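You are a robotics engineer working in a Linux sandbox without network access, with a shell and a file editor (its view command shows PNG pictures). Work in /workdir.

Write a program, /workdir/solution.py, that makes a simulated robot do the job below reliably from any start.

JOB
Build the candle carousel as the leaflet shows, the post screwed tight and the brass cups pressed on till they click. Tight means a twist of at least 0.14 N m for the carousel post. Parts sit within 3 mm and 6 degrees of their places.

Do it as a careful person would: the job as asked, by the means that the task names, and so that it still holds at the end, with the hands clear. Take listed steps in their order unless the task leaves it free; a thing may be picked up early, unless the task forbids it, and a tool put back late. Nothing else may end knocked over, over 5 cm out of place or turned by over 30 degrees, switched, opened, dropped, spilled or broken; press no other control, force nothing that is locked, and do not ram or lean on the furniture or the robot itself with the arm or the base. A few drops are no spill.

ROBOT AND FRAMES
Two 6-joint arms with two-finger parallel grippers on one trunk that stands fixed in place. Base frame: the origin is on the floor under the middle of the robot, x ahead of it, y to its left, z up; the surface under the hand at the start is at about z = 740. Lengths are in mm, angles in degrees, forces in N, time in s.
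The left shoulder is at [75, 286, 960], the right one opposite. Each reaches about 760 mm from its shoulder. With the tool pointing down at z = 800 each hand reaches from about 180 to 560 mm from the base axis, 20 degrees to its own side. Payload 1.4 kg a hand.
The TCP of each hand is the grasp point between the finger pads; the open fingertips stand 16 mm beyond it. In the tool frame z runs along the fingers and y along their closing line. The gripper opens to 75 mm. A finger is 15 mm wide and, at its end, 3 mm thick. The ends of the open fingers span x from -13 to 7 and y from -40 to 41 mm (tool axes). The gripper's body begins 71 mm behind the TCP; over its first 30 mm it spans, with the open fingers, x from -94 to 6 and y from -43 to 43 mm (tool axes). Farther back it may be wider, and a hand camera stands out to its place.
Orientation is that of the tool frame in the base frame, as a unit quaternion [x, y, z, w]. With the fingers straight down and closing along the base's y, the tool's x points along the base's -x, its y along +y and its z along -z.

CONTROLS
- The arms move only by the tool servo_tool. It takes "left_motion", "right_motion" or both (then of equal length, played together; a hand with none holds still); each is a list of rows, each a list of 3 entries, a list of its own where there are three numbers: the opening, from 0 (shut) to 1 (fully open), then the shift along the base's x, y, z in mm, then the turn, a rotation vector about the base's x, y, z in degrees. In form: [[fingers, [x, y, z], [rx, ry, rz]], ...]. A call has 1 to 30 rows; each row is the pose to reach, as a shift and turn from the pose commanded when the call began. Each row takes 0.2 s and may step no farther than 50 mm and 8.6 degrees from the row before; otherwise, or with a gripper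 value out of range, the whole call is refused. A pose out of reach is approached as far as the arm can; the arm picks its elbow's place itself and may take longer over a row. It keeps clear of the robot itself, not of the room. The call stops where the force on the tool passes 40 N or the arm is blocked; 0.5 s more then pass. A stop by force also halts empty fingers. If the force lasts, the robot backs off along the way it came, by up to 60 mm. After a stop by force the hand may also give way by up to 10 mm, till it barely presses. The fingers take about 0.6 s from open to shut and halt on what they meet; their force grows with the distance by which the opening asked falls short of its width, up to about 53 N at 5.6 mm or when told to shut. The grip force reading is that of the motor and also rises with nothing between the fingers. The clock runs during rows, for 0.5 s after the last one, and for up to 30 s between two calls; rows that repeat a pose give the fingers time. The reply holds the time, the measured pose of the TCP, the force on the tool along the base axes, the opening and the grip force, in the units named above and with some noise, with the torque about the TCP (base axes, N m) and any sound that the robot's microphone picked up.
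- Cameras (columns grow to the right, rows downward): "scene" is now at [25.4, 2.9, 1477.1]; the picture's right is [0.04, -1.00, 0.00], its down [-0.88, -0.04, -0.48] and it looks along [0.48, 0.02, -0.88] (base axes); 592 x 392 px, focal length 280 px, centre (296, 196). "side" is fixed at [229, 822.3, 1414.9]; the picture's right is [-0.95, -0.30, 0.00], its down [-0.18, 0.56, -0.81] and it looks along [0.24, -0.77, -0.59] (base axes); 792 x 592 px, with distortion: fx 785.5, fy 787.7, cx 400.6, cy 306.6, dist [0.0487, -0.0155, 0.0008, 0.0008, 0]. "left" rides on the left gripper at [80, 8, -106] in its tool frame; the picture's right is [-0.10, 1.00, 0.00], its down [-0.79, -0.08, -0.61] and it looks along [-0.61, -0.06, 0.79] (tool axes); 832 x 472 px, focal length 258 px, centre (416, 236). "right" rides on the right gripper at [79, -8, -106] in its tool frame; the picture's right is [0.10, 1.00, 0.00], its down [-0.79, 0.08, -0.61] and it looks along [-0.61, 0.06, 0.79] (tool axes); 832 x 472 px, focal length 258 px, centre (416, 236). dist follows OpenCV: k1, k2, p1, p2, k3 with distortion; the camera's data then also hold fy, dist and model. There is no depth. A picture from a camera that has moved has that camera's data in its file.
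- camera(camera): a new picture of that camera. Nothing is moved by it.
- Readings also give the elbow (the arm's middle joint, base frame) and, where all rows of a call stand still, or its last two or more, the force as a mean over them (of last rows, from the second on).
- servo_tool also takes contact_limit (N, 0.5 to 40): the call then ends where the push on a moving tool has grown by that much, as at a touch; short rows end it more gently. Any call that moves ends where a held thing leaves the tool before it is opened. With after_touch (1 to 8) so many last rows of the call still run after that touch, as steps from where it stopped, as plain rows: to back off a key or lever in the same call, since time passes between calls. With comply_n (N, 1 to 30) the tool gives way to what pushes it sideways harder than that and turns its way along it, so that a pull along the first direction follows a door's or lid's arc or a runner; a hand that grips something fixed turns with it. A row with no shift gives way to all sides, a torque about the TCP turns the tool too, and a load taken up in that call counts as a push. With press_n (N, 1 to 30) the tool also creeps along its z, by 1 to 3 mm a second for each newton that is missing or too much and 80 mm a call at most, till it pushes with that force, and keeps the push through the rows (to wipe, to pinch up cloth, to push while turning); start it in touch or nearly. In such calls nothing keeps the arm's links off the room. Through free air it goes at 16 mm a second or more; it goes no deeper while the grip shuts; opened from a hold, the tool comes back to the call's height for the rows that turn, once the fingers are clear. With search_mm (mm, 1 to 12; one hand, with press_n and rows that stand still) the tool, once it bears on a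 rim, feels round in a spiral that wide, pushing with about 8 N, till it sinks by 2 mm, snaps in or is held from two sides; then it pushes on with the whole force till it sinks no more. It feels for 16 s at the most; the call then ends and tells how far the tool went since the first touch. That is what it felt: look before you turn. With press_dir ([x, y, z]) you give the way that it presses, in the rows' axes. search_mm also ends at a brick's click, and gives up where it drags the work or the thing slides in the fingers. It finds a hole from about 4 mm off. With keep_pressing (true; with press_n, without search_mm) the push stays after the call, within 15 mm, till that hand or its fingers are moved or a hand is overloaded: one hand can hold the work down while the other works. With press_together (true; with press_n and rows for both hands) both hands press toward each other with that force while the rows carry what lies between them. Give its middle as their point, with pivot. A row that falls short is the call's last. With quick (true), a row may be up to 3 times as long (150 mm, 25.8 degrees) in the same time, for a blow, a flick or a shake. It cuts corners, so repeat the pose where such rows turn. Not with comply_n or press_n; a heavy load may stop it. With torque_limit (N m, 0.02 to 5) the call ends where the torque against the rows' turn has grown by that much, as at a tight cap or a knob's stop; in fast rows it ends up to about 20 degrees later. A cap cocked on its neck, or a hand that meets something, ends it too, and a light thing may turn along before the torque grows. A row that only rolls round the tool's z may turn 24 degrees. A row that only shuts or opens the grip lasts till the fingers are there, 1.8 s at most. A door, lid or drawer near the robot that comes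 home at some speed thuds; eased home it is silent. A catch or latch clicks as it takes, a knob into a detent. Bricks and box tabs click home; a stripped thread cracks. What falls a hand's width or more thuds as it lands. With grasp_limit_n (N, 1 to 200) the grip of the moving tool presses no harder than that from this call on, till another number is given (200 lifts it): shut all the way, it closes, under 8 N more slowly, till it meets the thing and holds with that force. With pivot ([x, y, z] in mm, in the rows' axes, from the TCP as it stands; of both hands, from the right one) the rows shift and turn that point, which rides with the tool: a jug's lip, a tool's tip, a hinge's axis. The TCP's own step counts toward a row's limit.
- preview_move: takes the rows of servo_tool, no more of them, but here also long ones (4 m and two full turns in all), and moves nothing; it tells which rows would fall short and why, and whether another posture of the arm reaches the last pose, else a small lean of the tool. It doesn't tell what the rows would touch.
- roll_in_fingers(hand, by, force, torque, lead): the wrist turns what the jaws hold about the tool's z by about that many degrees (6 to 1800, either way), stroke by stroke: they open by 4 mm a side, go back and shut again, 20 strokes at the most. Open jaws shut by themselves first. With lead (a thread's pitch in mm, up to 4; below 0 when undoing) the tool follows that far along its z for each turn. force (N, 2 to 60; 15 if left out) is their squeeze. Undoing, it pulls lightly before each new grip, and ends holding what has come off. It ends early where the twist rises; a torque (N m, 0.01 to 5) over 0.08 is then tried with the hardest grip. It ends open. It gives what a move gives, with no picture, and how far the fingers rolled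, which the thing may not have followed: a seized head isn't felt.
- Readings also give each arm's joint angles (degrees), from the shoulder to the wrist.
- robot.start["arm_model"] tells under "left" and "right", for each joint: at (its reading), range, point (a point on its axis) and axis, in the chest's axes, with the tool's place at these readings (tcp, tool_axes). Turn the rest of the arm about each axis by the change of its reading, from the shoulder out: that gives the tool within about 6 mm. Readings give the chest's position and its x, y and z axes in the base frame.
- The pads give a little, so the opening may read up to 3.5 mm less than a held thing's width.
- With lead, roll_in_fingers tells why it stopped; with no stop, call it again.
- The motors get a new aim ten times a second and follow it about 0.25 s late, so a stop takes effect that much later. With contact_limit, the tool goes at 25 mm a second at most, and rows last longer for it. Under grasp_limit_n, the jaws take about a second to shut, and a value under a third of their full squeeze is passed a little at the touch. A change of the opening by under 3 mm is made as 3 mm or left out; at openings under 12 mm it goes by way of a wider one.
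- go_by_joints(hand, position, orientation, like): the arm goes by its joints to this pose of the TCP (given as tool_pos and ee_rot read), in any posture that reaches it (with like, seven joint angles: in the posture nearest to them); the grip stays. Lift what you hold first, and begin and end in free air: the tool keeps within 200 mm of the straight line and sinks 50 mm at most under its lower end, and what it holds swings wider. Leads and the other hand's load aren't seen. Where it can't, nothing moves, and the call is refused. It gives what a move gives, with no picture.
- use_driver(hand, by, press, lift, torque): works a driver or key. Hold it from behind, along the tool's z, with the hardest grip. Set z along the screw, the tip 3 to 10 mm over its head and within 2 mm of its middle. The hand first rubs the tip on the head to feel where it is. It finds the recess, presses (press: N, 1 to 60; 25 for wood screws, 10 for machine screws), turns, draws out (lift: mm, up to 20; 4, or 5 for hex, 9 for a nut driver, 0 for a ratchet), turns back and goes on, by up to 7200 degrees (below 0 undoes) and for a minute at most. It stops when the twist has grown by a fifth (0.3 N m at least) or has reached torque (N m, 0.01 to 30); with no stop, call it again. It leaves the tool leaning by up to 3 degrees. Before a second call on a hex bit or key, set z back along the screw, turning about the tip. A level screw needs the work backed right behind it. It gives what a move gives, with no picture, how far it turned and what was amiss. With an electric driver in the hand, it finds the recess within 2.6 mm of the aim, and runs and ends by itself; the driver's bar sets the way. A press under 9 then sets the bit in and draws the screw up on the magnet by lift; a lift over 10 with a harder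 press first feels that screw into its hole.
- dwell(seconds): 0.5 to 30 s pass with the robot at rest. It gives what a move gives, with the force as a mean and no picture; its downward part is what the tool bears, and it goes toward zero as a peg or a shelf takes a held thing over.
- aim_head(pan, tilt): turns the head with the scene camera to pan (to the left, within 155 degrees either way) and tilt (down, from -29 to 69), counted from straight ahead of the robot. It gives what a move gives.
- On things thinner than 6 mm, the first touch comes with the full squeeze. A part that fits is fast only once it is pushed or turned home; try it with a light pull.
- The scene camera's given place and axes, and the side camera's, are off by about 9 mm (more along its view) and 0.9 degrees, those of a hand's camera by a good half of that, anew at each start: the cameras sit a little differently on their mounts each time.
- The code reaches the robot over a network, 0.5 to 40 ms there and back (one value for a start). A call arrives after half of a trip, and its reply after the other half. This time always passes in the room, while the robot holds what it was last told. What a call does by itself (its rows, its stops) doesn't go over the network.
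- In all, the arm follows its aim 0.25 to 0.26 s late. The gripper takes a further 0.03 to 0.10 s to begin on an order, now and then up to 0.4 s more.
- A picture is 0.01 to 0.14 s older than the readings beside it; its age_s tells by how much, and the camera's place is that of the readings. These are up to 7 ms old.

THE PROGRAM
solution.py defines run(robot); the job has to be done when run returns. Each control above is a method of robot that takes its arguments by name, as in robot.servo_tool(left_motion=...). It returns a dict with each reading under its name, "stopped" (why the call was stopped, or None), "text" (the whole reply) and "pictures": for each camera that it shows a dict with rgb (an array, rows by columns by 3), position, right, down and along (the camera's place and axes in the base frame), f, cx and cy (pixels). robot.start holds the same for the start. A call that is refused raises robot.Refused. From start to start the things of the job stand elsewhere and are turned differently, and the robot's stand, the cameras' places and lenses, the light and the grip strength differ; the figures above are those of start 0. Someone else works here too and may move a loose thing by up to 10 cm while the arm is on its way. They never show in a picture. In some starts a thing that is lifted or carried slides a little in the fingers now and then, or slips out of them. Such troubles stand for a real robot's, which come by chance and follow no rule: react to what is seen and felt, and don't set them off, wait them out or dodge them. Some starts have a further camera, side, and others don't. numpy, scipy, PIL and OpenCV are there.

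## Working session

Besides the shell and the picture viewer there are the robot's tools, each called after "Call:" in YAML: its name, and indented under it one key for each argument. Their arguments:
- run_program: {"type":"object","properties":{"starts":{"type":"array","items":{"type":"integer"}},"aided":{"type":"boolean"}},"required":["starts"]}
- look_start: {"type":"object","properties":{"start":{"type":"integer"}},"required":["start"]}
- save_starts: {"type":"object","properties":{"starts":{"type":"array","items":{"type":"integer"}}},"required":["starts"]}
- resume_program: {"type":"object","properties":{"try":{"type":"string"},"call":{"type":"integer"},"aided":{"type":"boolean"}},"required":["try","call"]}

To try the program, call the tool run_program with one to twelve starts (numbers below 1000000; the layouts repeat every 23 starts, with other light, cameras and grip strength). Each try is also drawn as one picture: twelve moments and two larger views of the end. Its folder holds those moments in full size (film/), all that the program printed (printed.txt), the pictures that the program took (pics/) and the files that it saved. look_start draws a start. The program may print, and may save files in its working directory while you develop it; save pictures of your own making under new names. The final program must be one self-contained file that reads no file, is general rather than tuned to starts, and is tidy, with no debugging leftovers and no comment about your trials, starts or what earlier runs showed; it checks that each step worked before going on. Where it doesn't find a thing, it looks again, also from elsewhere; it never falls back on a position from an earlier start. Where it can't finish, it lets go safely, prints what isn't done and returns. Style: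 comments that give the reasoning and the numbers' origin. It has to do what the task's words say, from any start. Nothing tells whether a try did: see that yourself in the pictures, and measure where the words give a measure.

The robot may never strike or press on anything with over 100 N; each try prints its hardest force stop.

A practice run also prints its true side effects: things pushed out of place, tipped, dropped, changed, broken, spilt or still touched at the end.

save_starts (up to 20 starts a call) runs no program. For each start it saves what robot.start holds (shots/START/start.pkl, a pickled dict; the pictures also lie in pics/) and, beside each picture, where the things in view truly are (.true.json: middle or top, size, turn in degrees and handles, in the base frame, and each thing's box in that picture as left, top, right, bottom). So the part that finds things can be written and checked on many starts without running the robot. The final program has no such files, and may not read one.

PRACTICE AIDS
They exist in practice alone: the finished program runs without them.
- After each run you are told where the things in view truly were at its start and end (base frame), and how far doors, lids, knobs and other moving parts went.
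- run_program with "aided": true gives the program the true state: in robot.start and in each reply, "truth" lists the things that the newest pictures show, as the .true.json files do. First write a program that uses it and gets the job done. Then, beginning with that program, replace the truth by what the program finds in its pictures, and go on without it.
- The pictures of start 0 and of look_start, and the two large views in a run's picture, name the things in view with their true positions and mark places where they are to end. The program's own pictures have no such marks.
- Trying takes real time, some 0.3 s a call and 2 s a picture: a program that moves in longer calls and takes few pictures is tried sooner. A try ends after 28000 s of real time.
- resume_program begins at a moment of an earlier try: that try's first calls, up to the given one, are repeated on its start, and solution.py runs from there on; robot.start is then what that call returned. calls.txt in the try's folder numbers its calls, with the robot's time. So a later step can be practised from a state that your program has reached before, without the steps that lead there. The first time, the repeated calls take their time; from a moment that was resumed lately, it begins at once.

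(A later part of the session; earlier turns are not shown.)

```bash
cd /workdir; cat src/i_bench.py src/j_handle.py
```

```text
# ---------------------------------------------------------------------------------------------
# Looking over the table and moving about it
# ---------------------------------------------------------------------------------------------

# TCP, yaw and pitch from which the left camera sees its half of the table and the middle, each
# place from several sides. The right arm mirrors them.
TABLE_VIEWS = [((260, 380, 965), 0, -8), ((260, 170, 965), 0, -8), ((290, 20, 945), -70, 0),
               ((470, 100, 940), -25, 10), ((500, 330, 940), 0, 10), ((430, 400, 940), -80, 0),
               ((380, 100, 940), 55, 0)]
PARKED = ((230, 430, 980), 25, 5)


def view_posture(arm, view):
    position, yaw, pitch = view
    pose = tool_pose(np.multiply(position, [1, arm.side, 1]), yaw * arm.side, pitch)
    return bent(inverse(arm.side, pose)[0])


def views_of(arm, point, count, height=935):
    """Postures, as unlike each other as can be, in which the camera sees a point well."""
    poses = []
    for yaw, pitch, roll, across, up in itertools.product(
            range(-120, 121, 20), (0, 15, 30), (-25, 0, 25), (-0.6, 0, 0.6), (0.25, 0.5)):
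        pose = tool_pose([0, 0, height], yaw, pitch, roll)
        eye = pose @ arm.mount
        ray = unit(eye[:3, :3] @ [across, -up, 1])
        pose[:2, 3] = point[:2] - (eye[:3, 3] + ray * (TABLE + 20 - eye[2, 3]) / ray[2])[:2]
        if ray[2] < -0.6 and 270 < pose[0, 3] < 560 and pose[1, 3] * arm.side > -150:
            poses.append(pose)
    postures, slack = inverse(arm.side, np.reshape(poses, (-1, 4, 4)))
    postures, weight = postures[slack > 8], np.array([1, 1, 1, 1, 1, 0.4])
    if len(postures) <= count:
        return list(postures)
    chosen = [np.abs((postures - postures.mean(0)) * weight).sum(1).argmax()]
    while len(chosen) < count:
        chosen.append(norm((postures[:, None] - postures[chosen]) * weight).min(1).argmax())
    return sorted(postures[chosen], key=lambda posture: -posture[5])


def cover(shot, shape, poses):
    """For each pose, how well a shape covers its colour in a picture, from -1 to 1."""
    def share(points):
        uv = shot.project(np.c_[points, np.ones(len(points))] @ poses[:, :3].swapaxes(1, 2))
        seen = sample(shot.hidden, uv) == 0
        return (shot.colour(shape.colour, uv) * seen).sum(1) / (seen.sum(1) + 1)

    return share(shape.core) - share(shape.halo)


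def best_overlap(shot, shape, poses):
    return poses[cover(shot, shape, poses).argmax()]


def hang(arm, part):
    """How far the fingers, or the part in them, reach below the TCP."""
    lowest = apply(arm.pose @ part.held, part.shape.corners)[:, 2].min() if part else np.inf
    return max(16, arm.pose[2, 3] - lowest)


ROTOR = ("hub", "vane")


class Bench:
    """The two arms, and what is known of the table."""

    def __init__(self, robot):
        self.arms = [Arm(robot, name) for name in ("left", "right")]
        self.base = shift([0, 0, TABLE])
        self.clutter, self.bare = np.zeros((0, 3)), None
        self.parts = []
        self.fallen = set()  # the kinds of which a part may have fallen
        self.busy = list(self.arms)  # those that are not parked

    def built(self, name=None):
        return [p for p in self.parts if p.seat and name in (None, p.kind.name)]

    def loose(self, name):
        return [p for p in self.parts if not p.seat and p.kind.name == name]

    def free_seats(self, name):
        bearer, homes = FITS[name][:2]
        taken = [(part.seat.bearer, part.seat.number) for part in self.built(name)]
        return [Seat(self, name, b, k) for b in (self.built(bearer) if bearer else [None])
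                for k in range(len(homes)) if (b, k) not in taken]

    def ways(self, name):
        return list(itertools.product(self.arms, GRASPS[name]))

    def room(self, *without, rotor=False):
        without += tuple(arm.load for arm in self.arms)
        return Room(self.clutter, self.base, [p for p in self.parts if p not in without], rotor)

    def on(self, bearer):
        return bearer.pose if bearer else self.base

    def set_base(self, pose):
        self.base = pose
        for part in sorted(self.built(), key=lambda part: list(KINDS).index(part.kind.name)):
            part.pose = self.on(part.seat.bearer) @ part.home

    def park(self, arm):
        if arm in self.busy:
            self.go(arm, view_posture(arm, PARKED), over=170)
            self.busy.remove(arm)
            arm.rest(always=True)

    def go(self, arm, posture, over=95):
        load = arm.load and apply(arm.load.held, arm.load.shape.skin[:150])
        stopped = arm.follow(route(arm, posture, self.room(), load, over))
        if stopped:
            raise Trouble(f"the {arm.name} arm was stopped on its way: {stopped}")
        arm.rest()

    def travel(self, arm, posture, over=95):
        """Only one arm at a time is over the table, so they never meet."""
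        for other in self.arms:
            if other is not arm:
                self.park(other)
        if arm not in self.busy:
            self.busy.append(arm)
        self.go(arm, posture, over)

    def pictures(self, arm, postures):
        shots = []
        for posture in postures:
            lowest = TABLE + (229 if self.built("hub") else 170) + hang(arm, arm.load)
            self.travel(arm, raised(arm, posture, lowest)[-1], over=170)
            shots.append(arm.look())
            if arm.load:
                shots[-1].hidden[shots[-1].mask(arm.load.shape, arm.pose @ arm.load.held, 12) > 0] = 1
        return shots

    def overview(self, arm, round_):
        """One hand's pictures of the table, each round from somewhat different places."""
        aside = np.array([*polar(min(15 * round_, 45), 137 * round_), 0])
        return self.pictures(arm, [view_posture(arm, (position + aside, yaw, pitch))
                                   for position, yaw, pitch in TABLE_VIEWS])

    def first_look(self, round_):
        """Calibrates both arms and surveys the table."""
        shots = []
        for arm in self.arms:
            arm.errors, arm.mounts = Arm.TYPICAL, []
            own = self.overview(arm, round_)
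            find_mount(arm, own)
            shots += [arm.place(shot) for shot in own]
            shots += self.pictures(arm, views_of(arm, spot_base(shots)[:3, 3], 5 + round_ % 3))
        self.base = calibrate(self.arms, shots)
        self.survey(shots, round_)

    def overviews(self, round_):
        return [shot for arm in sorted(self.arms, key=lambda arm: arm not in self.busy)
                for shot in self.overview(arm, round_)]

    def look_again(self, round_):
        shots = self.overviews(round_)
        self.find_base(shots)
        self.survey(shots, round_)

    def survey(self, shots, round_):
        """Takes stock; if a part is missing, once more with pictures from elsewhere added."""
        self.take_stock(shots)
        if len(self.parts) < sum(kind.count for kind in KINDS.values()):
            self.take_stock(shots + self.overviews(round_ + 4))

    def group(self, bearer=None):
        """The base, or a part on it, with all that it bears; the rotor turns by itself.

        Of a vane only the bar counts, since the play of its slot moves the blade by millimetres.
        """
        others = [(VANE.sunk(13, 27) if part.shape is VANE else part.showing,
                   inv(self.on(bearer)) @ part.pose) for part in self.built()
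                  if (part.seat.bearer is bearer if bearer else part.kind.name not in ROTOR)]
        if bearer:
            return Group(SLOTTED_HUB if bearer.shape is HUB else bearer.shape, others)
        taken = [cup.seat.number for cup in self.built("cup")]
        return Group(BASE, others + [(PIN, shift([*pin, 20])) for k, pin in enumerate(PINS)
                                     if k not in taken])

    def find_base(self, shots):
        """Finds the base with all that is built on it, wherever it has been put."""
        spot = spot_base(shots)
        middle = spot[:3, 3] + 20 * Z
        shots = sorted((s for s in shots if s.sees(s.project([middle]))[0]),
                       key=lambda s: norm(s.eye[:3, 3] - middle))[:5]
        group = self.group()
        spot = Fit(shots, RIM, spot, [20, 20, 0.5, 0.1, 0.1, 0.1], (16, 11, 7, 5, 3)).pose
        turns = np.arange(-180, 180, 2)
        poses = np.array([spot @ turn((heading(self.base[:, 0]) + a) * Z) for a in turns])
        # Of turns that look alike, the least is taken.
        merit = sum(cover(shot, shape, poses @ at) for shot in shots for shape, at in group.others)
        fit = Fit(shots, group, poses[(merit - np.abs(turns) / 180 * len(shots) / 2).argmax()],
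                  [5, 5, 0.5, 0.1, 0.1, 4])
        if fit.share < 0.35:
            raise Trouble("the base is not in sight")
        self.set_base(fit.pose)
        for hub in self.built("hub"):
            group = self.group(hub)
            poses = np.array([hub.pose @ turn(a * Z) for a in turns])
            merit = sum(cover(shot, shape, poses @ at) for shot in shots for shape, at in group.others)
            start = poses[(merit - np.abs(turns) / 180 * len(shots) / 2).argmax()]
            start = start if group.others else best_turn(shots, SLOTTED_HUB, start, 60)
            pose = Fit(shots, group, start, [1, 1, 1, 1, 1, 4]).pose
            hub.home = inv(hub.seat.bearer.pose) @ pose
            self.set_base(self.base)

    def take_stock(self, shots):
        """Finds all loose parts and everything that is in the way."""
        survey = Survey(shots)
        for part in self.built():
            # Empty seats score under -0.3; a part in the rotor's shade may score as low as -0.1.
            bearer, least = part.seat.bearer, 0 if part.kind.name in ROTOR else -0.45
            if bearer and not bearer.seat or survey.presence(part.shape, part.pose) < least:
                print(f"a {part.kind.name} has left its seat")
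                part.seat = None
                self.fallen.add(part.kind.name)
        old, self.parts = self.parts, self.built() + [arm.load for arm in self.arms if arm.load]
        for name, kind in KINDS.items():
            missing = kind.count - sum(part.kind is kind for part in self.parts)
            found = survey.find(kind, [part.pose for part in self.built(name)],
                                [seat.pose for seat in self.free_seats(name)],
                                name in self.fallen) if missing else []
            for pose in found[:missing]:
                self.parts.append(Part(kind, pose))
                for other in old:
                    if other.kind is kind and overlap(kind, pose, other.pose):
                        self.parts[-1].failures = other.failures
        self.clutter, self.bare = map_clutter(shots, [(BASE, self.base)] + [
            (p.shape, p.pose) for p in self.parts if not any(p is arm.load for arm in self.arms)])


# ---------------------------------------------------------------------------------------------
# Taking and putting
# ---------------------------------------------------------------------------------------------

def hover(arm, tool, wanted):
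    """The posture that far out from a tool pose, or as far out as the arm reaches."""
    postures, slack = arm.solve(np.array([lifted(tool, d) for d in np.arange(0, wanted + 1, 5.0)]))
    return postures[max(np.argmin(np.r_[slack, 0] > 1) - 1, 0)]


def spun_like(kind, pose, other):
    """A round part's pose, turned about its own axis to match another."""
    return pose @ turn(heading((inv(pose) @ other)[:, 0]) * Z) if kind.round else pose


class Hands(Bench):
    def in_front(self, shot, part):
        """Where other parts hide a part in a picture."""
        def depths(other):
            return apply(inv(shot.eye) @ other.pose, other.shape.corners)[:, 2]

        return sum((shot.mask(other.shape, other.pose, 3) for other in self.parts
                    if depths(other).min() > 20 and depths(other).mean() < depths(part).mean() - 15),
                   np.zeros_like(shot.hidden))

    def sight(self, shot, part, wide):
        """Updates a loose part's pose from a close picture; a `wide` search also finds it if it
        has been nudged or has tipped over."""
        kind, covered = part.kind, [self.in_front(shot, part)]

        def fit_from(start, spread, reaches):
            lean = 0.3 if kind.round and abs(start[2, 2]) > 0.98 else 4
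            return Fit([shot], part.showing, start, [spread, spread, 1.5, lean, lean, spread + 1],
                       reaches, covered=covered)

        fit = fit_from(part.pose, 3, (6, 4, 3, 2))
        if fit.count < 25:
            return  # it is hidden from here, so what was seen before has to do
        if fit.share < (0.9 if wide else 0.6):
            about = apply(part.pose, part.shape.middle)
            tipped = [kind.resting(up, heading(part.pose[:, 0]), about[:2])
                      for up, _ in kind.rests[:min(kind.usual, 2)]
                      if wide and angle_between(up, part.pose[2, :3]) > 20]
            nudges = np.array([twist([x, y, 0, 0, 0, yaw], about) for x in range(-15, 16, 3)
                               for y in range(-15, 16, 3) for yaw in range(-16, 17, 4)])
            for pose, margin in zip([part.pose, *tipped], (0, 0.1, 0.1)):
                other = fit_from(best_overlap(shot, part.shape, nudges @ pose), 6, (8, 5, 3, 2, 2))
                fit = other if other.share > fit.share + margin else fit
        if fit.share < 0.45:
            raise Trouble(f"a {kind.name} is not where it was")
        part.pose = fit.pose

    def take(self, leg):
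        """Picks a part up; returns False if it lies so differently that a new plan is needed."""
        arm, part, grasp = leg.arm, leg.part, leg.grasp
        tool = inv(part.pose) @ leg.take
        arm.opening = grasp.opening
        self.travel(arm, bent(hover(arm, leg.take, 75)))
        before = part.pose
        self.sight(arm.look(), part, True)
        part.pose = spun_like(part.kind, part.pose, before)
        change = gap(part.pose @ tool, leg.take)
        if norm(change[:3]) > 14 or norm(change[3:]) > 15 or arm.solve(part.pose @ tool)[1] < -1:
            return False
        arm.follow([hover(arm, part.pose @ tool, 60)])
        arm.move(lifted(part.pose @ tool, 14), contact_limit=20)
        self.sight(arm.look(), part, False)
        part.pose = spun_like(part.kind, part.pose, before)
        arm.settle(lifted(part.pose @ tool, 14), (1.5, 1.5, 4))
        if not arm.lean(gap(part.pose @ tool, arm.pose)[:3], rows=5, contact_limit=20):
            arm.settle(part.pose @ tool, (1.2, 1.2, 1.5))
        if norm(gap(part.pose @ tool, arm.pose)[:3]) > 6:
            raise Trouble(f"something keeps the fingers from a {part.kind.name}")
        # The pads centre the part and square it; only what lies along them stays as it was.
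        offset = gap(inv(arm.pose) @ part.pose, inv(tool), apply(tool, PAD))
        part.held = twist(offset * [1, 0, 1, 0, 1, 0], PAD) @ grasp.squaring @ inv(tool)
        part.gripped = part.hung = part.held
        arm.grip(0, 15 if grasp.loose else 30)
        if abs(arm.width - grasp.width) > 4 + 2 * grasp.loose or arm.width < 1:
            raise Trouble(f"the fingers closed to {arm.width:.1f} mm on a {part.kind.name}")
        arm.load, arm.load_width, part.choice = part, arm.width, leg.choice
        arm.move(shift(30 * Z) @ arm.pose)
        return True

    def feel_held(self, shot, part, sunk=-1, loose=False):
        """Updates how the part lies in the fingers, in which it may have slid.

        One picture hardly tells how far away it is. So each fit starts anew from how it was
        gripped, and errors along the line of sight don't add up. Once its foot is out of sight,
        the fit starts from how it hung before that.
        """
        prior, shape = shot.tool @ (part.hung if sunk > 0 else part.gripped), part.shape.sunk(sunk)
        fit = Fit([shot], shape, prior, [0.8, 0.5, 0.8, 0.7, 2, 0.7], (5, 3, 2, 2),
                  shot.tool @ part.held, shot.tool)
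        if fit.share < 0.7:
            slips = [twist([x, 0, z, 0, pitch, 0], PAD) for x in range(-6, 7, 2)
                     for z in range(-4, 11, 2) for pitch in range(-24, 25, 4)]
            if loose:
                slips += [turn([roll, pitch, yaw], PAD) for roll in range(-30, 31, 6)
                          for pitch in range(-24, 25, 4) for yaw in range(-16, 17, 4)]
            slid = best_overlap(shot, shape, shot.tool @ np.array(slips) @ part.held)
            spread = [3, 2, 4, 12, 8, 8] if loose else [3, 0.5, 4, 1, 6, 1]
            other = max((Fit([shot], shape, prior, spread, start=start, axes=shot.tool)
                         for start in (slid, fit.pose)), key=lambda fit: fit.share)
            if other.share > fit.share + 0.12:
                fit, part.gripped = other, inv(shot.tool) @ other.pose
        part.held = inv(shot.tool) @ fit.pose
        if sunk <= 0:
            part.hung = part.held

    def find_seat(self, shot, bearer, wide):
        """Updates the base and the part that bears a seat."""
        load = shot.arm.load
        held = (shot.mask(load.shape, shot.tool @ load.held, 1) if load
                else np.zeros(shot.hidden.shape, np.uint8))
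        rotor = sum(shot.mask(p.shape, p.pose, 2) for p in self.built("hub") + self.built("vane"))
        fit = Fit([shot], self.group(), self.base, [2, 2, 2, 0.3, 0.3, 1], (4, 3, 2),
                  covered=[held + rotor])
        if wide or fit.share < 0.62:
            fit = max(fit, Fit([shot], self.group(), self.base, [5, 5, 3, 0.5, 0.5, 3],
                               (16, 11, 7, 4, 3, 2), covered=[held + rotor]),
                      key=lambda fit: fit.share)
        if fit.share < 0.4:
            raise Trouble("the base is not where it was")
        self.set_base(fit.pose)
        if bearer:
            # The hub spins on its spindle, and rocks on it by about 3 degrees.
            spins = bearer.shape is HUB
            spread = [2, 2, 1.5, 2, 2, 5] if spins else [0.7, 0.7, 0.5, 0.5, 0.5, 0.1]
            prior = spun_like(bearer.kind, bearer.seat.pose, bearer.pose)
            fits = [Fit([shot], self.group(bearer), start, spread, (5, 3, 2), covered=[held])
                    for start in [prior] + spins * [best_turn([shot], SLOTTED_HUB, prior, 60)]]
            fit = max(fits, key=lambda fit: fit.share)
            if fit.share < 0.35:
                raise Trouble(f"the {bearer.kind.name} is not where it was")
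            bearer.home = inv(self.on(bearer.seat.bearer)) @ fit.pose
            self.set_base(self.base)

    def target(self, leg, height):
        """The tool pose in which the held part is that far above its goal."""
        part = leg.part
        goal = leg.seat.pose if leg.seat else leg.goal
        return shift(height * Z) @ spun_like(part.kind, goal, leg.put @ part.held) @ inv(part.held)

    def miss(self, leg):
        """How far the held part is from its home."""
        return (leg.arm.pose @ leg.part.held - leg.seat.pose)[:3, 3]

    def observe(self, leg, wide=False):
        """A new picture of part and seat; returns how far the part is from its home."""
        shot = leg.arm.look()
        sunk = leg.seat.hides - (shot.tool @ leg.part.held - leg.seat.pose)[2, 3]
        self.feel_held(shot, leg.part, sunk + 1 if sunk > 2 and leg.seat.hides > 0 else -1)
        self.find_seat(shot, leg.seat.bearer, wide)
        return self.miss(leg)

    def let_go(self, leg):
        arm = leg.arm
        arm.grip(min(leg.grasp.width + 10, 75))
        self.back_out(arm)

    def back_out(self, arm, distance=40):
        arm.move(arm.tool(hover(arm, arm.pose, distance)), 0.3)
        arm.rest()

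    def set_down(self, leg):
        arm, part = leg.arm, leg.part
        self.travel(arm, hover(arm, self.target(leg, 0), 35))
        self.feel_held(arm.look(), part)
        arm.move(self.target(leg, 10))
        lead = arm.lead
        arm.lean(gap(self.target(leg, -7), arm.pose)[2] * Z, rows=6)
        arm.relax(lead)
        part.pose = shift((arm.pose @ part.held - leg.goal)[:3, 3] * [1, 1, 0]) @ leg.rest
        self.let_go(leg)

    def slide_in(self, leg, miss, aside):
        """Lowers the part onto its seat and nudges it till it is in; returns whether it is.

        Friction makes a move miss by about a mm, which is more than the chamfers forgive. So
        the part may land on the rim, and is then slid towards the hole, barely pushing. The hub
        would spin away under a sliding vane, so that is lifted and put down anew instead.
        """
        arm, seat = leg.arm, leg.seat
        lag = gap(arm.aim, arm.reading)[:3]
        deepest_lag = lag[2] - 7
        way, down = np.r_[aside - miss[:2], 0], (miss[2] - seat.depth + 2.5) * Z
        arm.lean(way - down / 3, way - down)
        pushed_at = np.inf
        for step in range(8):
            miss = self.miss(leg)
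            if step % 3 == 2 or miss[2] < seat.inside or seat.spins:
                miss = self.observe(leg)
            if miss[2] < seat.inside:
                return True
            if miss[2] > seat.depth + 1:  # still in the air, held up by the joints' friction
                lag[2] = np.clip(gap(arm.aim, arm.reading)[2], deepest_lag, lag[2])
            push = gap(arm.aim, arm.reading)[:3] - lag
            way = np.r_[aside - miss[:2] + polar(0.8 * (step > 2), 137 * step), 0]
            if miss[2] < min(seat.depth - 3.2, pushed_at - 0.7):
                pushed_at = miss[2]
                arm.lean(-5 * Z - push * [0.5, 0.5, 1])
                continue
            pushed_at = np.inf
            if miss[2] > seat.depth + 1 and lag[2] > deepest_lag and norm(way) < 1.5:
                arm.lean(0.6 * way - 3 * Z)
            elif seat.spins:
                arm.lean(12 * Z + 0.6 * way, 0.6 * way - np.clip(2.5 + push[2], -2, 3) * Z)
            else:
                # It takes a lead of 1.5 mm to break the friction of the joints and the rim.
                ahead = max(push @ unit(way), 0) * (step > 0) + norm(way) / 2 + 1.5
                arm.lean(min(ahead, 8) * unit(way) - 2 * Z - push)
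        return self.miss(leg)[2] < seat.inside and self.observe(leg)[2] < seat.inside

    def insert(self, leg):
        """Brings the held part home in its seat, and stops pushing.

        What the pictures leave open lies along the line of sight. If the part comes to rest on
        the rim, the height that it seems to have there tells by how much they are off.
        """
        arm, seat = leg.arm, leg.seat
        self.travel(arm, bent(hover(arm, self.target(leg, 0), seat.depth + 35)))
        self.observe(leg, True)
        farther = seat.bias
        for spread in np.copysign(1.3, seat.bias) * np.array([0, 0, 1, -1, 2, -2]):
            arm.move(self.target(leg, seat.depth + 8), 0.3)
            miss = self.observe(leg)
            lead, snaps = arm.lead, arm.snaps
            sight = (seat.pose - arm.pose @ arm.mount)[:3, 3]
            sight /= norm(sight[:2])
            aside = (farther + spread) * sight[:2]
            home = self.slide_in(leg, miss, aside) and self.press(leg, lead, snaps)
            above = self.miss(leg)[2] - seat.depth
            arm.relax(lead)
            if home:
                return
            if 0.7 < above < 3.5:
                farther = max(above / sight[2], -3)
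            arm.lean((seat.depth + 20 - self.miss(leg)[2]) * Z, rows=5)
            self.observe(leg, True)
        raise Trouble(f"a {leg.part.kind.name} does not go into its seat")

    def press(self, leg, lead, snaps):
        """Pushes a part home; a cup straight down, harder and harder till it snaps."""
        arm = leg.arm
        if leg.part.kind.name != "cup":
            for _ in range(3):
                left = self.miss(leg)[2]
                if left < 2 or arm.lean(-min(left + 1, 6) * Z):
                    break
            return True
        arm.grip(0)
        floating, foot = arm.posture + lead, (arm.pose @ leg.part.held)[:3, 3]
        for newtons in range(12, 45, 4):
            stopped = arm.follow([floating + arm.spring(-newtons * Z, foot, arm.posture)], 0.3)
            if stopped or arm.snaps > snaps:
                break
        return arm.snaps > snaps
```

```bash
cd /workdir; cat src/b_shapes.py src/c_vision.py src/f_parts.py
```

```text
# ---------------------------------------------------------------------------------------------
# Shapes. All sizes were measured in close pictures. A round part's origin is the middle of its
# underside, with z along its axis.
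# ---------------------------------------------------------------------------------------------

def circle(radius, height, count=32, centre=(0, 0)):
    a = np.radians(np.arange(count) * 360 / count)
    return np.c_[centre[0] + radius * np.cos(a), centre[1] + radius * np.sin(a),
                 np.full(count, float(height))]


def lathe(*profile, count=32, centre=(0, 0)):
    """A convex turned piece, from (radius, height) pairs."""
    return np.vstack([circle(r, z, count, centre) for r, z in profile])


def box(xs, ys, zs):
    return np.array(list(itertools.product(xs, ys, zs)), float)


def polar(radius, angle):
    return radius * np.array([np.cos(np.radians(angle)), np.sin(np.radians(angle))])


class Shape:
    """A union of convex pieces in one colour, perhaps with dark holes that open upwards.

    A `tip` is a thin piece in another colour: it is not looked for, but it is in the way.
    """

    def __init__(self, colour, pieces, mouths=None, tip=np.zeros((0, 3))):
        self.colour, self.pieces, self.mouths, self.tip = colour, pieces, mouths, tip
        self.corners = np.vstack(pieces)
        self.middle = (self.corners.min(0) + self.corners.max(0)) / 2
        self.above, self.within = -np.inf, np.inf  # edges count above this z and within this x

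    def sunk(self, depth, within=np.inf):
        """The same shape with its foot that deep in a hole, where no camera sees it."""
        shape = copy.copy(self)
        shape.above, shape.within = self.corners[:, 2].min() + depth, within
        return shape

    @cached_property
    def planes(self):
        return [np.unique(ConvexHull(piece).equations.round(4), axis=0) for piece in self.pieces]

    def distance(self, points):
        """From each point to the shape (a little short near corners); negative inside."""
        return np.min([(points @ p[:, :3].T + p[:, 3]).max(1) for p in self.planes], axis=0)

    def scatter(self, nearest, farthest, count):
        """Evenly spread points whose distance from the shape lies in a range."""
        points = np.random.default_rng(0).uniform(self.corners.min(0) - farthest,
                                                  self.corners.max(0) + farthest, (40000, 3))
        distance = self.distance(points)
        points = points[(distance > nearest) & (distance < farthest)]
        chosen, apart = [], np.full(len(points), np.inf)
        for _ in range(count):
            chosen.append(points[apart.argmax()])
            apart = np.minimum(apart, norm(points - chosen[-1]))
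        return np.array(chosen)

    @cached_property
    def core(self):
        return self.scatter(-99, -0.8, 60)

    @cached_property
    def halo(self):
        return self.scatter(4, 8, 80)

    @cached_property
    def skin(self):
        """Points about 4 mm apart on the surface, for checking clearance."""
        area = sum(ConvexHull(piece).area for piece in self.pieces)
        return np.vstack([self.tip, self.scatter(-1.5, 0.3, min(int(area / 16), 2500))])


class Group:
    """Shapes that move as one body: the first in its own frame, the others at poses on it."""

    def __init__(self, shape, others):
        self.middle, self.first, self.others = shape.middle, shape, others


def round_mouths(radius, height, centres, count=24):
    return (np.vstack([circle(radius, height, count, c) for c in centres]),
            np.vstack([circle(1, 0, count) for _ in centres]))


def slot_mouths(x0, x1, y, height, poses):
    t, one = np.linspace(0.15, 0.85, 5), np.ones(5)
    points = np.vstack([np.c_[x0 + (x1 - x0) * t, s * y * one, height * one] for s in (-1, 1)]
                       + [np.c_[x * one, y * (2 * t - 1), height * one] for x in (x0, x1)])
    outward = np.repeat([-Y, Y, -X, X], 5, axis=0)
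    return (np.vstack([apply(pose, points) for pose in poses]),
            np.vstack([outward @ pose[:3, :3].T for pose in poses]))


def bevelled(xs, ys, zs, bevel=0.6):
    inner = [np.add(span, (bevel, -bevel)) for span in (xs, ys, zs)]
    return np.vstack([box(xs, *inner[1:]), box(inner[0], ys, inner[2]), box(*inner[:2], zs)])


def fingers(width):
    """Both fingers in the tool frame. A station is z, near x, far x and thickness."""
    stations = [(16, 6.5, -3.9, 2.8), (12, 5.6, -7.9, 3.4), (0, 6.8, -18.2, 5.4),
                (-12, 6.8, -25.4, 7.8), (-30, 6.8, -33.3, 15.4), (-55, 6.8, -52, 25.8)]
    pieces = []
    for side in (-1, 1):
        rings = [np.array([[near, 0, z], [far, 0, z], [near, t, z], [far, min(t, 3 + t / 5), z]])
                 * [1, side, 1] + side * width / 2 * Y for z, near, far, t in stations]
        pieces += [np.vstack(rings[a:b]) for a, b in ((0, 3), (2, 4), (3, 5), (4, 6))]
    return Shape("dark", pieces)


def gripper(width):
    """All of the hand that its own camera sees: fingers, their sliders and the body."""
    slider = width / 2 + 28
    return Shape("dark", fingers(width).pieces + [box((-70, 8), (-slider, slider), (-72, -55)),
                                                  box((-94, 10), (-50, 50), (-125, -62))])


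HOLES = [polar(54, 45 + 90 * k) for k in range(4)]
PINS = [polar(78, 90 * k) for k in range(4)]
BASE = Shape("brown", [lathe((98, 0), (100, 2.2), (100, 17), (97, 20), count=96)],
             round_mouths(8.4, 19, HOLES))
PIN = Shape("brass", [lathe((3.9, 0), (3.9, 4), (3.1, 6.1), count=16)])
POST = Shape("beech", [lathe((13, 0), (14, 1), (14, 31), (9, 39)), lathe((9, 39), (7.9, 113.5)),
                       lathe((7.9, 113.5), (10.9, 120.5), (10.9, 123.5))],
             tip=lathe((6, 125), (3, 131), (3, 138), (3, 145), count=4))
TREE = Shape("green", [lathe((7, 0), (8, 1), (8, 8.5)),
                       lathe((14.3, 8.5), (14.3, 15.7), (9.3, 25.7)),
                       lathe((11.7, 25.7), (11.7, 30.6), (5.9, 38.1)),
                       lathe((8.1, 38.1), (8.1, 39.6), (0.8, 54.2))])
CUP = Shape("brass", [lathe((11.7, 0), (12.4, 0.7), (12.4, 2.6), (10.8, 9)),
                      lathe((10.8, 9), (9.6, 20.7)), lathe((9.6, 20.7), (12.7, 23.4), (12.7, 24.4))])
CANDLE = Shape("red", [lathe((6.3, 0), (7, 0.7), (7, 59.5), (2.6, 69.5))],
               tip=lathe((1, 78), count=2))
SLOTS = [turn(60 * k * Z) for k in range(6)]
HUB = Shape("red", [lathe((16, 0), (28, 5), (28, 30.3), (27.3, 31), count=64)])
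SLOTTED_HUB = Shape("red", HUB.pieces, slot_mouths(14.8, 24.15, 3.15, 29.9, SLOTS))
# A vane's origin is where the tenon leaves the bar; x runs out to the blade, the tenon along -z.
VANE = Shape("birch", [
    bevelled((-5.5, 34.3), (-5, 5), (0, 12)),
    np.vstack([box((-4.5, 4.5), (-3, 3), (1, -12)), box((-3.5, 3.5), (-2, 2), (-13,))]),
    apply(shift(6 * Z) @ turn(30 * X), np.vstack([
        box((x,), (-half, half), (-1.2, 1.2)) for x, half in ((28, 7), (85.6, 19), (94.5, 12))]))])


# ---------------------------------------------------------------------------------------------
# Pictures
# ---------------------------------------------------------------------------------------------

TABLE_RGB = np.float32([95, 122, 150])  # every picture is balanced so that the table has this


def sample(image, uv):
    uv = np.asarray(uv, np.float32)
    return cv2.remap(image, uv[..., 0], uv[..., 1], cv2.INTER_LINEAR,
                     borderMode=cv2.BORDER_REPLICATE)


class Shot:
    """A hand camera's picture, with the true pose of the camera as far as it is known."""

    def __init__(self, picture, eye):
        self.raw, self.eye = picture["rgb"], eye
        self.f = picture["f"]
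        self.centre = np.array([picture["cx"], picture["cy"]]) - 0.5
        self.hidden = np.zeros(self.raw.shape[:2], np.uint8)  # 1 where the gripper is
        self.maps = {}

    @cached_property
    def gain(self):
        some = self.raw[::4, ::4].reshape(-1, 3).astype(np.float32)
        blue = some[(some[:, 2] > 1.35 * some[:, 0]) & (some[:, 2] > 1.1 * some[:, 1])
                    & (some[:, 2] > 80)]
        return TABLE_RGB / np.median(blue, axis=0) if len(blue) > 300 else np.float32(1)

    @cached_property
    def logs(self):
        """log(R/G), log(G/B), which shade hardly changes, and the log of the brightness."""
        r, g, b = cv2.split(np.log(cv2.GaussianBlur(self.raw * self.gain, (0, 0), 0.6) + 4))
        return np.float16([r - g, g - b, np.maximum(np.maximum(r, g), b) - np.log(154)])

    def colour(self, name, uv=None):
        """How well each pixel, or each of the points uv, has a material's colour: 0 to 1."""
        if name not in self.maps:  # kept as bytes, since a survey holds two dozen pictures
            self.maps[name] = np.uint8(255 * COLOURS[name](*np.float32(self.logs)) + 0.5)
        return (self.maps[name] if uv is None else sample(self.maps[name], uv)) / np.float32(255)

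    def project(self, points):
        p = (np.asarray(points, float) - self.eye[:3, 3]) @ self.eye[:3, :3]
        return p[..., :2] / np.maximum(p[..., 2:], 1.0) * self.f + self.centre

    def sees(self, uv):
        rows, columns = self.hidden.shape
        inside = (uv > 3).all(-1) & (uv[..., 0] < columns - 4) & (uv[..., 1] < rows - 4)
        return inside & (sample(self.hidden, uv[None])[0] == 0)

    def flat(self, image, height, origin, size, cell):
        """The picture laid onto a level plane; the result's rows run along x."""
        grid = np.array([[0, cell, origin[0]], [cell, 0, origin[1]], [0, 0, height], [0, 0, 1]])
        lens = np.array([[self.f, 0, self.centre[0]], [0, self.f, self.centre[1]], [0, 0, 1]])
        to_picture = lens @ inv(self.eye)[:3] @ grid
        flat = cv2.warpPerspective(np.asarray(image, np.float32), to_picture, (size[1], size[0]),
                                   flags=cv2.INTER_LINEAR | cv2.WARP_INVERSE_MAP)
        depth = (to_picture[2, 0] * np.arange(size[1]) + to_picture[2, 2]
                 + to_picture[2, 1] * np.arange(size[0])[:, None])
        flat[depth < 20] = 0
        return flat

    def hulls(self, shape, pose):
        return [cv2.convexHull(self.project(apply(pose, piece)).astype(np.float32))[:, 0]
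                for piece in shape.pieces]

    def mask(self, shape, pose, grow=0):
        mask = np.zeros(self.hidden.shape, np.uint8)
        for hull in self.hulls(shape, pose):
            cv2.fillConvexPoly(mask, np.int32(np.clip(hull, -3000, 3000) * 8), 1, shift=3)
        return cv2.dilate(mask, np.ones((2 * grow + 1,) * 2, np.uint8)) if grow else mask


def hue(u, v):
    return np.degrees(np.arctan2(u, v))


# u = log(R/G), v = log(G/B), w = log brightness, as Shot.logs gives them. Typical (u, v), read
# off balanced pictures: table (-.25, -.21), base (.37, .28), post (.27, .40), vane (.11, .30),
# brass (.2, 1), red (1, 0), tree (-.6, .4), fingers and paper (0, 0).
COLOURS = {
    "table": lambda u, v, w: ramp(-u - v, 0.1, 0.3) * ramp(-v, 0.0, 0.1),
    "green": lambda u, v, w: ramp(np.minimum(-u, v + 0.1), 0.08, 0.25),
    "red": lambda u, v, w: ramp(u - 1.2 * np.maximum(v, 0), 0.28, 0.5),
    "brown": lambda u, v, w: (ramp(u + v, 0.1, 0.35) * ramp(hue(u, v), 36, 44)
                              * ramp(hue(u, v), 85, 72)),
    "beech": lambda u, v, w: (ramp(u + v, 0.3, 0.48) * ramp(hue(u, v), 45, 39)
                              * ramp(hue(u, v), 20, 27) * ramp(v, 0.85, 0.65)),
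    "birch": lambda u, v, w: (ramp(u + v, 0.12, 0.24) * ramp(hue(u, v), 38, 30)
                              * ramp(hue(u, v), -10, 5) * ramp(v, 0.7, 0.55)),
    "brass": lambda u, v, w: ramp(v - 0.8 * np.abs(u) + 0.18 * ramp(w, -0.5, -0.7), 0.25, 0.45),
    "dark": lambda u, v, w: ramp(w, -0.35, -0.7) * ramp(np.hypot(u, v), 0.26, 0.14),
    "metal": lambda u, v, w: ramp(w, -0.7, -0.35) * ramp(np.hypot(u, v), 0.26, 0.14),
    "shade": lambda u, v, w: ramp(w, 0.5, -3.0),
    # When edges are sought, some other colours count half: a tree is nearly black in the hand's
    # shadow, and the hub's glow reddens a vane.
    "green edge": lambda u, v, w: np.maximum(COLOURS["green"](u, v, w), ramp(w, -1.0, -1.7) / 2),
    "birch edge": lambda u, v, w: (COLOURS["birch"](u, v, w) + ramp(u + v, 0.12, 0.24)
                                   * ramp(hue(u, v), 68, 58) * ramp(hue(u, v), -10, 5)) / 2,
}
SHADE_CONTRAST = 5.6  # makes a hole of half the brightness count as a full change of colour


def silhouette(shot, shape, pose, spacing=2.5):
    """Points on the outline of a union of convex pieces, and its outward normals there."""
    rings = []
    for piece in shape.pieces:
        uv = shot.project(apply(pose, piece))
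        order = cv2.convexHull(uv.astype(np.float32), returnPoints=False)[:, 0]
        corners = uv[order]
        sides = np.roll(corners, -1, axis=0) - corners
        rings.append((piece[order], corners, unit(sides[:, ::-1] * [1, -1]), norm(sides)))
    points, normals = [], []
    for own, (piece, corners, outward, lengths) in enumerate(rings):
        ends = np.r_[0, np.cumsum(lengths)]
        along = np.arange(0.3, ends[-1], max(spacing, ends[-1] / 200))
        k = np.searchsorted(ends, along) - 1
        share = ((along - ends[k]) / lengths[k])[:, None]
        on = piece[k] * (1 - share) + np.roll(piece, -1, axis=0)[k] * share
        beside = shot.project(apply(pose, on)) + 0.8 * outward[k]
        free = np.ones(len(k), bool)
        for other, (_, corners2, outward2, _) in enumerate(rings):
            if other != own:
                free &= (beside @ outward2.T - (corners2 * outward2).sum(1)).max(1) > 0
        points.append(on[free])
        normals.append(outward[k][free])
    return np.vstack(points), np.vstack(normals)


def mouth_edges(shot, shape, pose):
    """Points round the mouths of holes that face the camera, with normals out of the hole."""
    points, outward = shape.mouths
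    world = apply(pose, points)
    facing = unit(shot.eye[:3, 3] - world) @ pose[:3, 2] > 0.25
    along = shot.project(apply(pose, points + 0.1 * np.cross(Z, outward))) - shot.project(world)
    return points[facing], unit(along[:, ::-1] * [-1, 1])[facing]


def seek(shot, uv, normals, colour, reach):
    """Along each normal, the place where a colour ends: offsets in pixels, and weights.

    The colour map only picks the edge. Its exact place is where the picture itself changes
    fastest, which does not depend on thresholds.
    """
    steps = np.arange(-reach - 3, reach + 3.1, 0.5)
    lines = uv[:, None] + steps[:, None] * normals[:, None]
    beside = 0.8 * normals[:, None, ::-1] * [1, -1]
    strips = [lines - beside, lines, lines + beside]
    rgb = np.mean([sample(shot.raw, strip) for strip in strips], axis=0) * shot.gain
    amount = np.mean([shot.colour(colour, strip) for strip in strips], axis=0)
    amount *= SHADE_CONTRAST if colour == "shade" else 1
    change = norm(ndimage.gaussian_filter1d(rgb, 1.3, axis=1, order=1)) * 2
    fall = ndimage.correlate1d(amount, np.array([1, 1, 1, 1, .5, 0, -.5, -1, -1, -1, -1]) / 4.5,
                               axis=1)
    peak = (change >= np.roll(change, 1, 1)) & (change > np.roll(change, -1, 1))
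    merit = (np.clip(fall, 0, 1) * change / (change + 12) * peak * (np.abs(steps) <= reach)
             * np.exp(-0.5 * (steps / reach) ** 2))
    k, rows = np.clip(merit.argmax(1), 1, len(steps) - 2), np.arange(len(uv))
    before, at, after = change[rows, k - 1], change[rows, k], change[rows, k + 1]
    offset = steps[k] + 0.25 * (before - after) / np.minimum(before - 2 * at + after, -1e-6)
    weight = ramp(fall[rows, k], 0.1, 0.4) * ramp(at, 2.5, 10) * (merit[rows, k] > 0)
    return np.where(weight > 0, offset, 0), weight


def find_edges(shot, shape, pose, reach, covered=None):
    """A shape's edges in a picture: (points on the shape, normals, pixels found, weights)."""
    if isinstance(shape, Group):
        covered = np.zeros(shot.hidden.shape, np.uint8) if covered is None else covered.copy()
        found = []
        for member, at in sorted(shape.others, key=lambda other: norm(
                apply(pose @ other[1], other[0].middle) - shot.eye[:3, 3])):
            points, *rest = find_edges(shot, member, pose @ at, reach, covered)
            found.append((apply(at, points), *rest))
            covered |= shot.mask(member, pose @ at, 1)
        found.append(find_edges(shot, shape.first, pose, reach, covered))
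        return [np.concatenate(column) for column in zip(*found)]
    edge = shape.colour + " edge"
    sets = [(*silhouette(shot, shape, pose), edge if edge in COLOURS else shape.colour)]
    if shape.mouths is not None:
        sets.append((*mouth_edges(shot, shape, pose), "shade"))
    found = [(np.zeros((0, 3)), np.zeros((0, 2)), np.zeros((0, 2)), np.zeros(0))]
    for points, normals, colour in sets:
        if not len(points):
            continue
        uv = shot.project(apply(pose, points))
        seen = shot.sees(uv) & (points[:, 2] > shape.above) & (points[:, 0] < shape.within)
        if covered is not None:
            seen &= sample(covered, uv[None])[0] == 0
        if seen.any():
            offset, weight = seek(shot, uv[seen], normals[seen], colour, reach)
            found.append((points[seen], normals[seen],
                          uv[seen] + offset[:, None] * normals[seen], weight))
    return [np.concatenate(column) for column in zip(*found)]


def edge_equations(shot, pose, edges, about):
    """How far the edges miss (pixels), and how a twist of the shape about a point changes it."""
    points, normals, pixels, _ = edges
    world = apply(pose, points)
    p = (world - shot.eye[:3, 3]) @ shot.eye[:3, :3]
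    slope = np.c_[normals, -(normals * p[:, :2]).sum(1) / p[:, 2]] * shot.f / p[:, 2:]
    slope = slope @ shot.eye[:3, :3].T
    miss = ((shot.project(world) - pixels) * normals).sum(1)
    return miss, np.c_[slope, np.radians(np.cross(world - about, slope))]


EDGE_NOISE = 0.7  # pixels; twice the scatter of one point, since neighbours err alike


class Fit:
    """A shape's pose in one or more pictures, found by pulling its edges onto theirs.

    `spread` tells how far the pose may be from `prior` (one sigma: three shifts of the shape's
    middle and three turns, along `axes`). `share` is the part of the edges in view that lie
    where they should, which tells whether the thing is there at all.
    """

    def __init__(self, shots, shape, prior, spread, reaches=(8, 5, 3, 2, 2), start=None,
                 axes=np.eye(3), covered=None):
        stiffness = np.kron(np.eye(2), axes[:3, :3]) / np.asarray(spread, float)
        stiffness = stiffness @ stiffness.T
        covered = covered or [None] * len(shots)
        pose = prior if start is None else start
        for reach in reaches:
            self.edges = [find_edges(s, shape, pose, reach, c) for s, c in zip(shots, covered)]
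            strength = np.concatenate([e[3] for e in self.edges])
            for width in (reach / 2, reach / 3, reach / 4):
                about = apply(pose, shape.middle)
                miss, slope = map(np.concatenate, zip(*(
                    edge_equations(s, pose, e, about) for s, e in zip(shots, self.edges))))
                weight = strength / (1 + (miss / width) ** 2) ** 2 / EDGE_NOISE ** 2
                self.information = slope.T * weight @ slope
                step = np.linalg.solve(
                    self.information + stiffness,
                    stiffness @ gap(prior, pose, shape.middle) - slope.T @ (weight * miss))
                pose = twist(step, about) @ pose
        self.pose = pose
        self.count = len(miss)
        self.share = ((np.abs(miss) < 1.1) & (strength > 0.2)).sum() / max(len(miss), 20)
        self.doubt = np.sqrt(np.diag(inv(self.information + stiffness)))


def best_turn(shots, shape, pose, period):
    """The pose turned about its own axis so that its holes lie on the darkest places."""
    points, outward = shape.mouths

    def darkness(turned):
        total = 0.0
        for shot in shots:
            inner, outer = (shot.project(apply(turned, points + k * outward)) for k in (-2.5, 3))
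            contrast = np.diff(shot.colour("shade", np.array([outer, inner])), axis=0)[0]
            total += np.clip(SHADE_CONTRAST * contrast, -1, 1) @ (shot.sees(inner) & shot.sees(outer))
        return total

    return max((pose @ turn(a * Z) for a in np.arange(-period / 2, period / 2, 2)), key=darkness)


# ---------------------------------------------------------------------------------------------
# The kinds of parts, and finding them
# ---------------------------------------------------------------------------------------------

def leaning(angle):
    """Which way is up, in a round part's frame, when its axis leans by this much."""
    return apply(turn(angle * Y), Z)


class Kind:
    """`rests` are the ways a part can lie: which way is up in its frame, and the heights of
    its lowest point above the table (on a rack or on the base it is not 0). They are the faces
    of the part's hull that have its centre of mass above them."""

    def __init__(self, name, shape, count, rests):
        self.name, self.shape, self.count, self.rests = name, shape, count, rests
        self.round = shape is not VANE
        self.usual = 1 if self.round else 3  # how many of the rests occur without a fall

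    def showing(self, pose):
        """The shape of a loose part, without what is hidden in the candles' rack."""
        in_rack = self.shape is CANDLE and tilt(pose) < 10 and pose[2, 3] > TABLE + 2.5
        return self.shape.sunk(14) if in_rack else self.shape

    def resting(self, up, yaw=0.0, place=(0, 0), height=0.0):
        """The pose in which the part rests with its middle over a place."""
        up = unit(np.array(up, float))
        pose = turn(yaw * Z) @ turn(swing(up, Z) if up[2] > -0.999 else 180 * X)
        return shift([*(place - apply(pose, self.shape.middle)[:2]),
                      TABLE + height - apply(pose, self.shape.corners)[:, 2].min()]) @ pose


ON_SIDE, BLADE_FLAT = (0.106, -0.982, 0.159), (-0.16, -0.54, 0.83)  # the usual rests of a vane
UPSIDE_DOWN = (-0.1, 0.5, -0.86)
# Attitudes from which a vane that is let go tips into the first two, by its centre of mass.
TIPS_ON_SIDE, TIPS_FLAT = (0.14, -0.96, -0.26), (-0.13, -0.62, 0.77)
KINDS = {kind.name: kind for kind in (
    Kind("post", POST, 1, [(Z, [0]), (leaning(92), [0, 20])]),
    Kind("tree", TREE, 4, [(Z, [0, 20]), (leaning(101), [0, 20])]),
    Kind("cup", CUP, 4, [(Z, [0, 20]), (leaning(90), [0, 20]), (-Z, [0, 20])]),
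    Kind("candle", CANDLE, 4, [(Z, [0, 6]), (leaning(90), [0, 20])]),
    Kind("hub", HUB, 1, [(Z, [0, 20]), (leaning(90), [0]), (-Z, [0, 20])]),
    Kind("vane", VANE, 6, [(ON_SIDE, [0, 20]), (BLADE_FLAT, [0, 10, 20]), ((-0.05, 0, 1), [11]),
                           ((0.132, 0.991, 0), [0]), (UPSIDE_DOWN, [0, 20])]))}
LEVELS = np.arange(0, 133, CELL)  # heights above the table; the post's wood ends at 124


class Survey:
    """Several pictures merged into a grid of small cubes over the table.

    For each colour a cube holds the pictures' vote, from 1 (all show that colour there) to -1
    (all show bare table behind it). Any other colour may be something in the way, so it counts
    only a third against.
    """

    def __init__(self, shots):
        self.shots = shots
        names = ["table", "beech", "green", "brass", "red", "birch"]
        sums = np.zeros((len(LEVELS), *GRID, len(names) + 1), np.float32)
        cells = CORNER + CELL * np.moveaxis(np.indices(GRID), 0, -1)
        for shot in shots:
            seen = 1 - shot.hidden
            layers = [shot.colour(name) * seen for name in names] + [np.float32(seen)]
            nearness = np.float32(200**2 / (200**2 + norm(cells - shot.eye[:2, 3]) ** 2))
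            for some in (slice(0, 4), slice(4, 7)):  # OpenCV warps four layers at the most
                image = np.dstack(layers[some])
                for k, level in enumerate(LEVELS):
                    sums[k, ..., some] += (shot.flat(image, TABLE + level, CORNER, GRID, CELL)
                                           * nearness[..., None])
        sums[..., :-1] /= sums[..., -1:] + 0.05
        self.shares = dict(zip(names, np.moveaxis(sums, -1, 0)))

    def votes(self, colour):
        own, table = self.shares[colour], self.shares["table"]
        return own - table - (1 - own - table) / 3

    def showing(self, shape, pose):
        """The pictures that have a shape in view, the best first."""
        core = apply(pose, shape.core)
        merits = [(s.sees(s.project(core)).mean(), norm(s.eye[:3, 3] - core[0])) for s in self.shots]
        return [self.shots[k] for k in np.argsort([far / 1000 - seen for seen, far in merits])
                if merits[k][0] > 0.7]

    def presence(self, shape, pose):
        """The best pictures' vote for a shape's colour inside it, against the table's and the
        base's. Other colours may be something in front, so they don't count."""
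        votes = []
        for shot in self.showing(shape, pose)[:5]:
            uv = shot.project(apply(pose, shape.core))[None]
            own = shot.colour(shape.colour, uv)
            behind = np.maximum(shot.colour("table", uv), shot.colour("brown", uv))
            votes.append((own - behind * (1 - own)).mean())
        return np.mean(votes) if votes else 0.0

    def guesses(self, kind):
        """Resting poses in which a kind's shape covers its colour and little else, best first:
        (score, whether it is a usual rest, pose)."""
        votes = self.votes(kind.shape.colour)
        seeds = np.argwhere(votes[:12].max(0) > 0.25)
        votes = np.pad(votes, ((0, 30), (30, 30), (30, 30)), constant_values=-1)
        strides = np.array([votes.shape[2], 1, votes[0].size])
        anchors = (seeds + 30) @ strides[:2]
        guesses = []
        # End for end a lying part covers much the same cubes, so both ways get their guesses.
        for (rest, (up, heights)), half in itertools.product(enumerate(kind.rests), (0, 180)):
            yaws = [0] if kind.round and abs(up[2]) > 0.99 else range(half, half + 180, 8)
            if half not in yaws:
                continue
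            poses = [kind.resting(up, yaw, height=h) for h in heights for yaw in yaws]
            scores = np.zeros((len(poses), len(seeds)))
            for score, pose in zip(scores, poses):
                for points, sign in ((kind.shape.core, 1), (kind.shape.halo, -1)):
                    cubes = np.rint((apply(pose, points) - TABLE * Z) / CELL).astype(int)
                    cubes = cubes[cubes[:, 2] >= 0]
                    score += sign * votes.ravel()[anchors[:, None] + cubes @ strides].mean(1)
            best, left = scores.argmax(0), scores.max(0)
            for _ in range(kind.count + (14 if rest < kind.usual else 4)):
                if not len(left) or left.max() < (0.25 if rest < kind.usual else 0.5):
                    break
                k = left.argmax()
                guesses.append((left[k], rest < kind.usual,
                                shift([*(CORNER + CELL * seeds[k]), 0]) @ poses[best[k]]))
                left[norm(seeds - seeds[k]) * CELL < 20] = 0
        return sorted(guesses, key=lambda guess: -guess[0] - guess[1])

    def confirm(self, kind, pose):
        """Fits a guess to the pictures that show it best; returns the pose and how well it fits."""
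        shots = self.showing(kind.shape, pose)[:5]
        if not shots:
            return pose, 0.0
        lean = 0.3 if kind.round and abs(pose[2, 2]) > 0.99 else 6
        pose = Fit(shots, kind.showing(pose), pose, [4, 4, 0.3, lean, lean, 6], (5, 3, 2)).pose
        shares = sorted(Fit([shot], kind.showing(pose), pose, [1.5, 1.5, 1.5, 1, 1, 1], (3, 2)).share
                        for shot in shots)
        return pose, np.mean(shares[-3:])

    def find(self, kind, taken, seats, fallen):
        """The poses of the parts of one kind, the surest first, leaving out those in `taken`.

        A hub, cup or vane looks much the same upside down, but is hardly so unless one has
        `fallen`. A part that has slipped from the fingers may also be in one of the free `seats`.
        True parts fit with a share of 0.7 or more; wax bars and the like reach 0.5.
        """
        checked, bonus = [], 0.2 if fallen else 1.0
        in_seats = [(1.5 * self.presence(kind.shape, pose), True, pose) for pose in seats * fallen]
        for score, usual, pose in in_seats + self.guesses(kind):
            rival = max([c[0] for c in checked if overlap(kind, pose, c[1])] + [0])
            if (score > 0.25 and rival < score + bonus * usual + 1.9
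                    and not any(overlap(kind, pose, other) for other in taken)):
                pose, share = self.confirm(kind, pose)
                if share > (0.45 if usual else 0.6) and score + 2 * share > 1.8:
                    checked.append((score + 2 * share + bonus * usual, pose))
        found = []
        for _, pose in sorted(checked, key=lambda c: -c[0]):
            if not any(overlap(kind, pose, other) for other in found):
                found.append(pose)
        return found


def overlap(kind, pose, other):
    return (kind.shape.distance(apply(inv(other) @ pose, kind.shape.core)) < 4).mean() > 0.25
```

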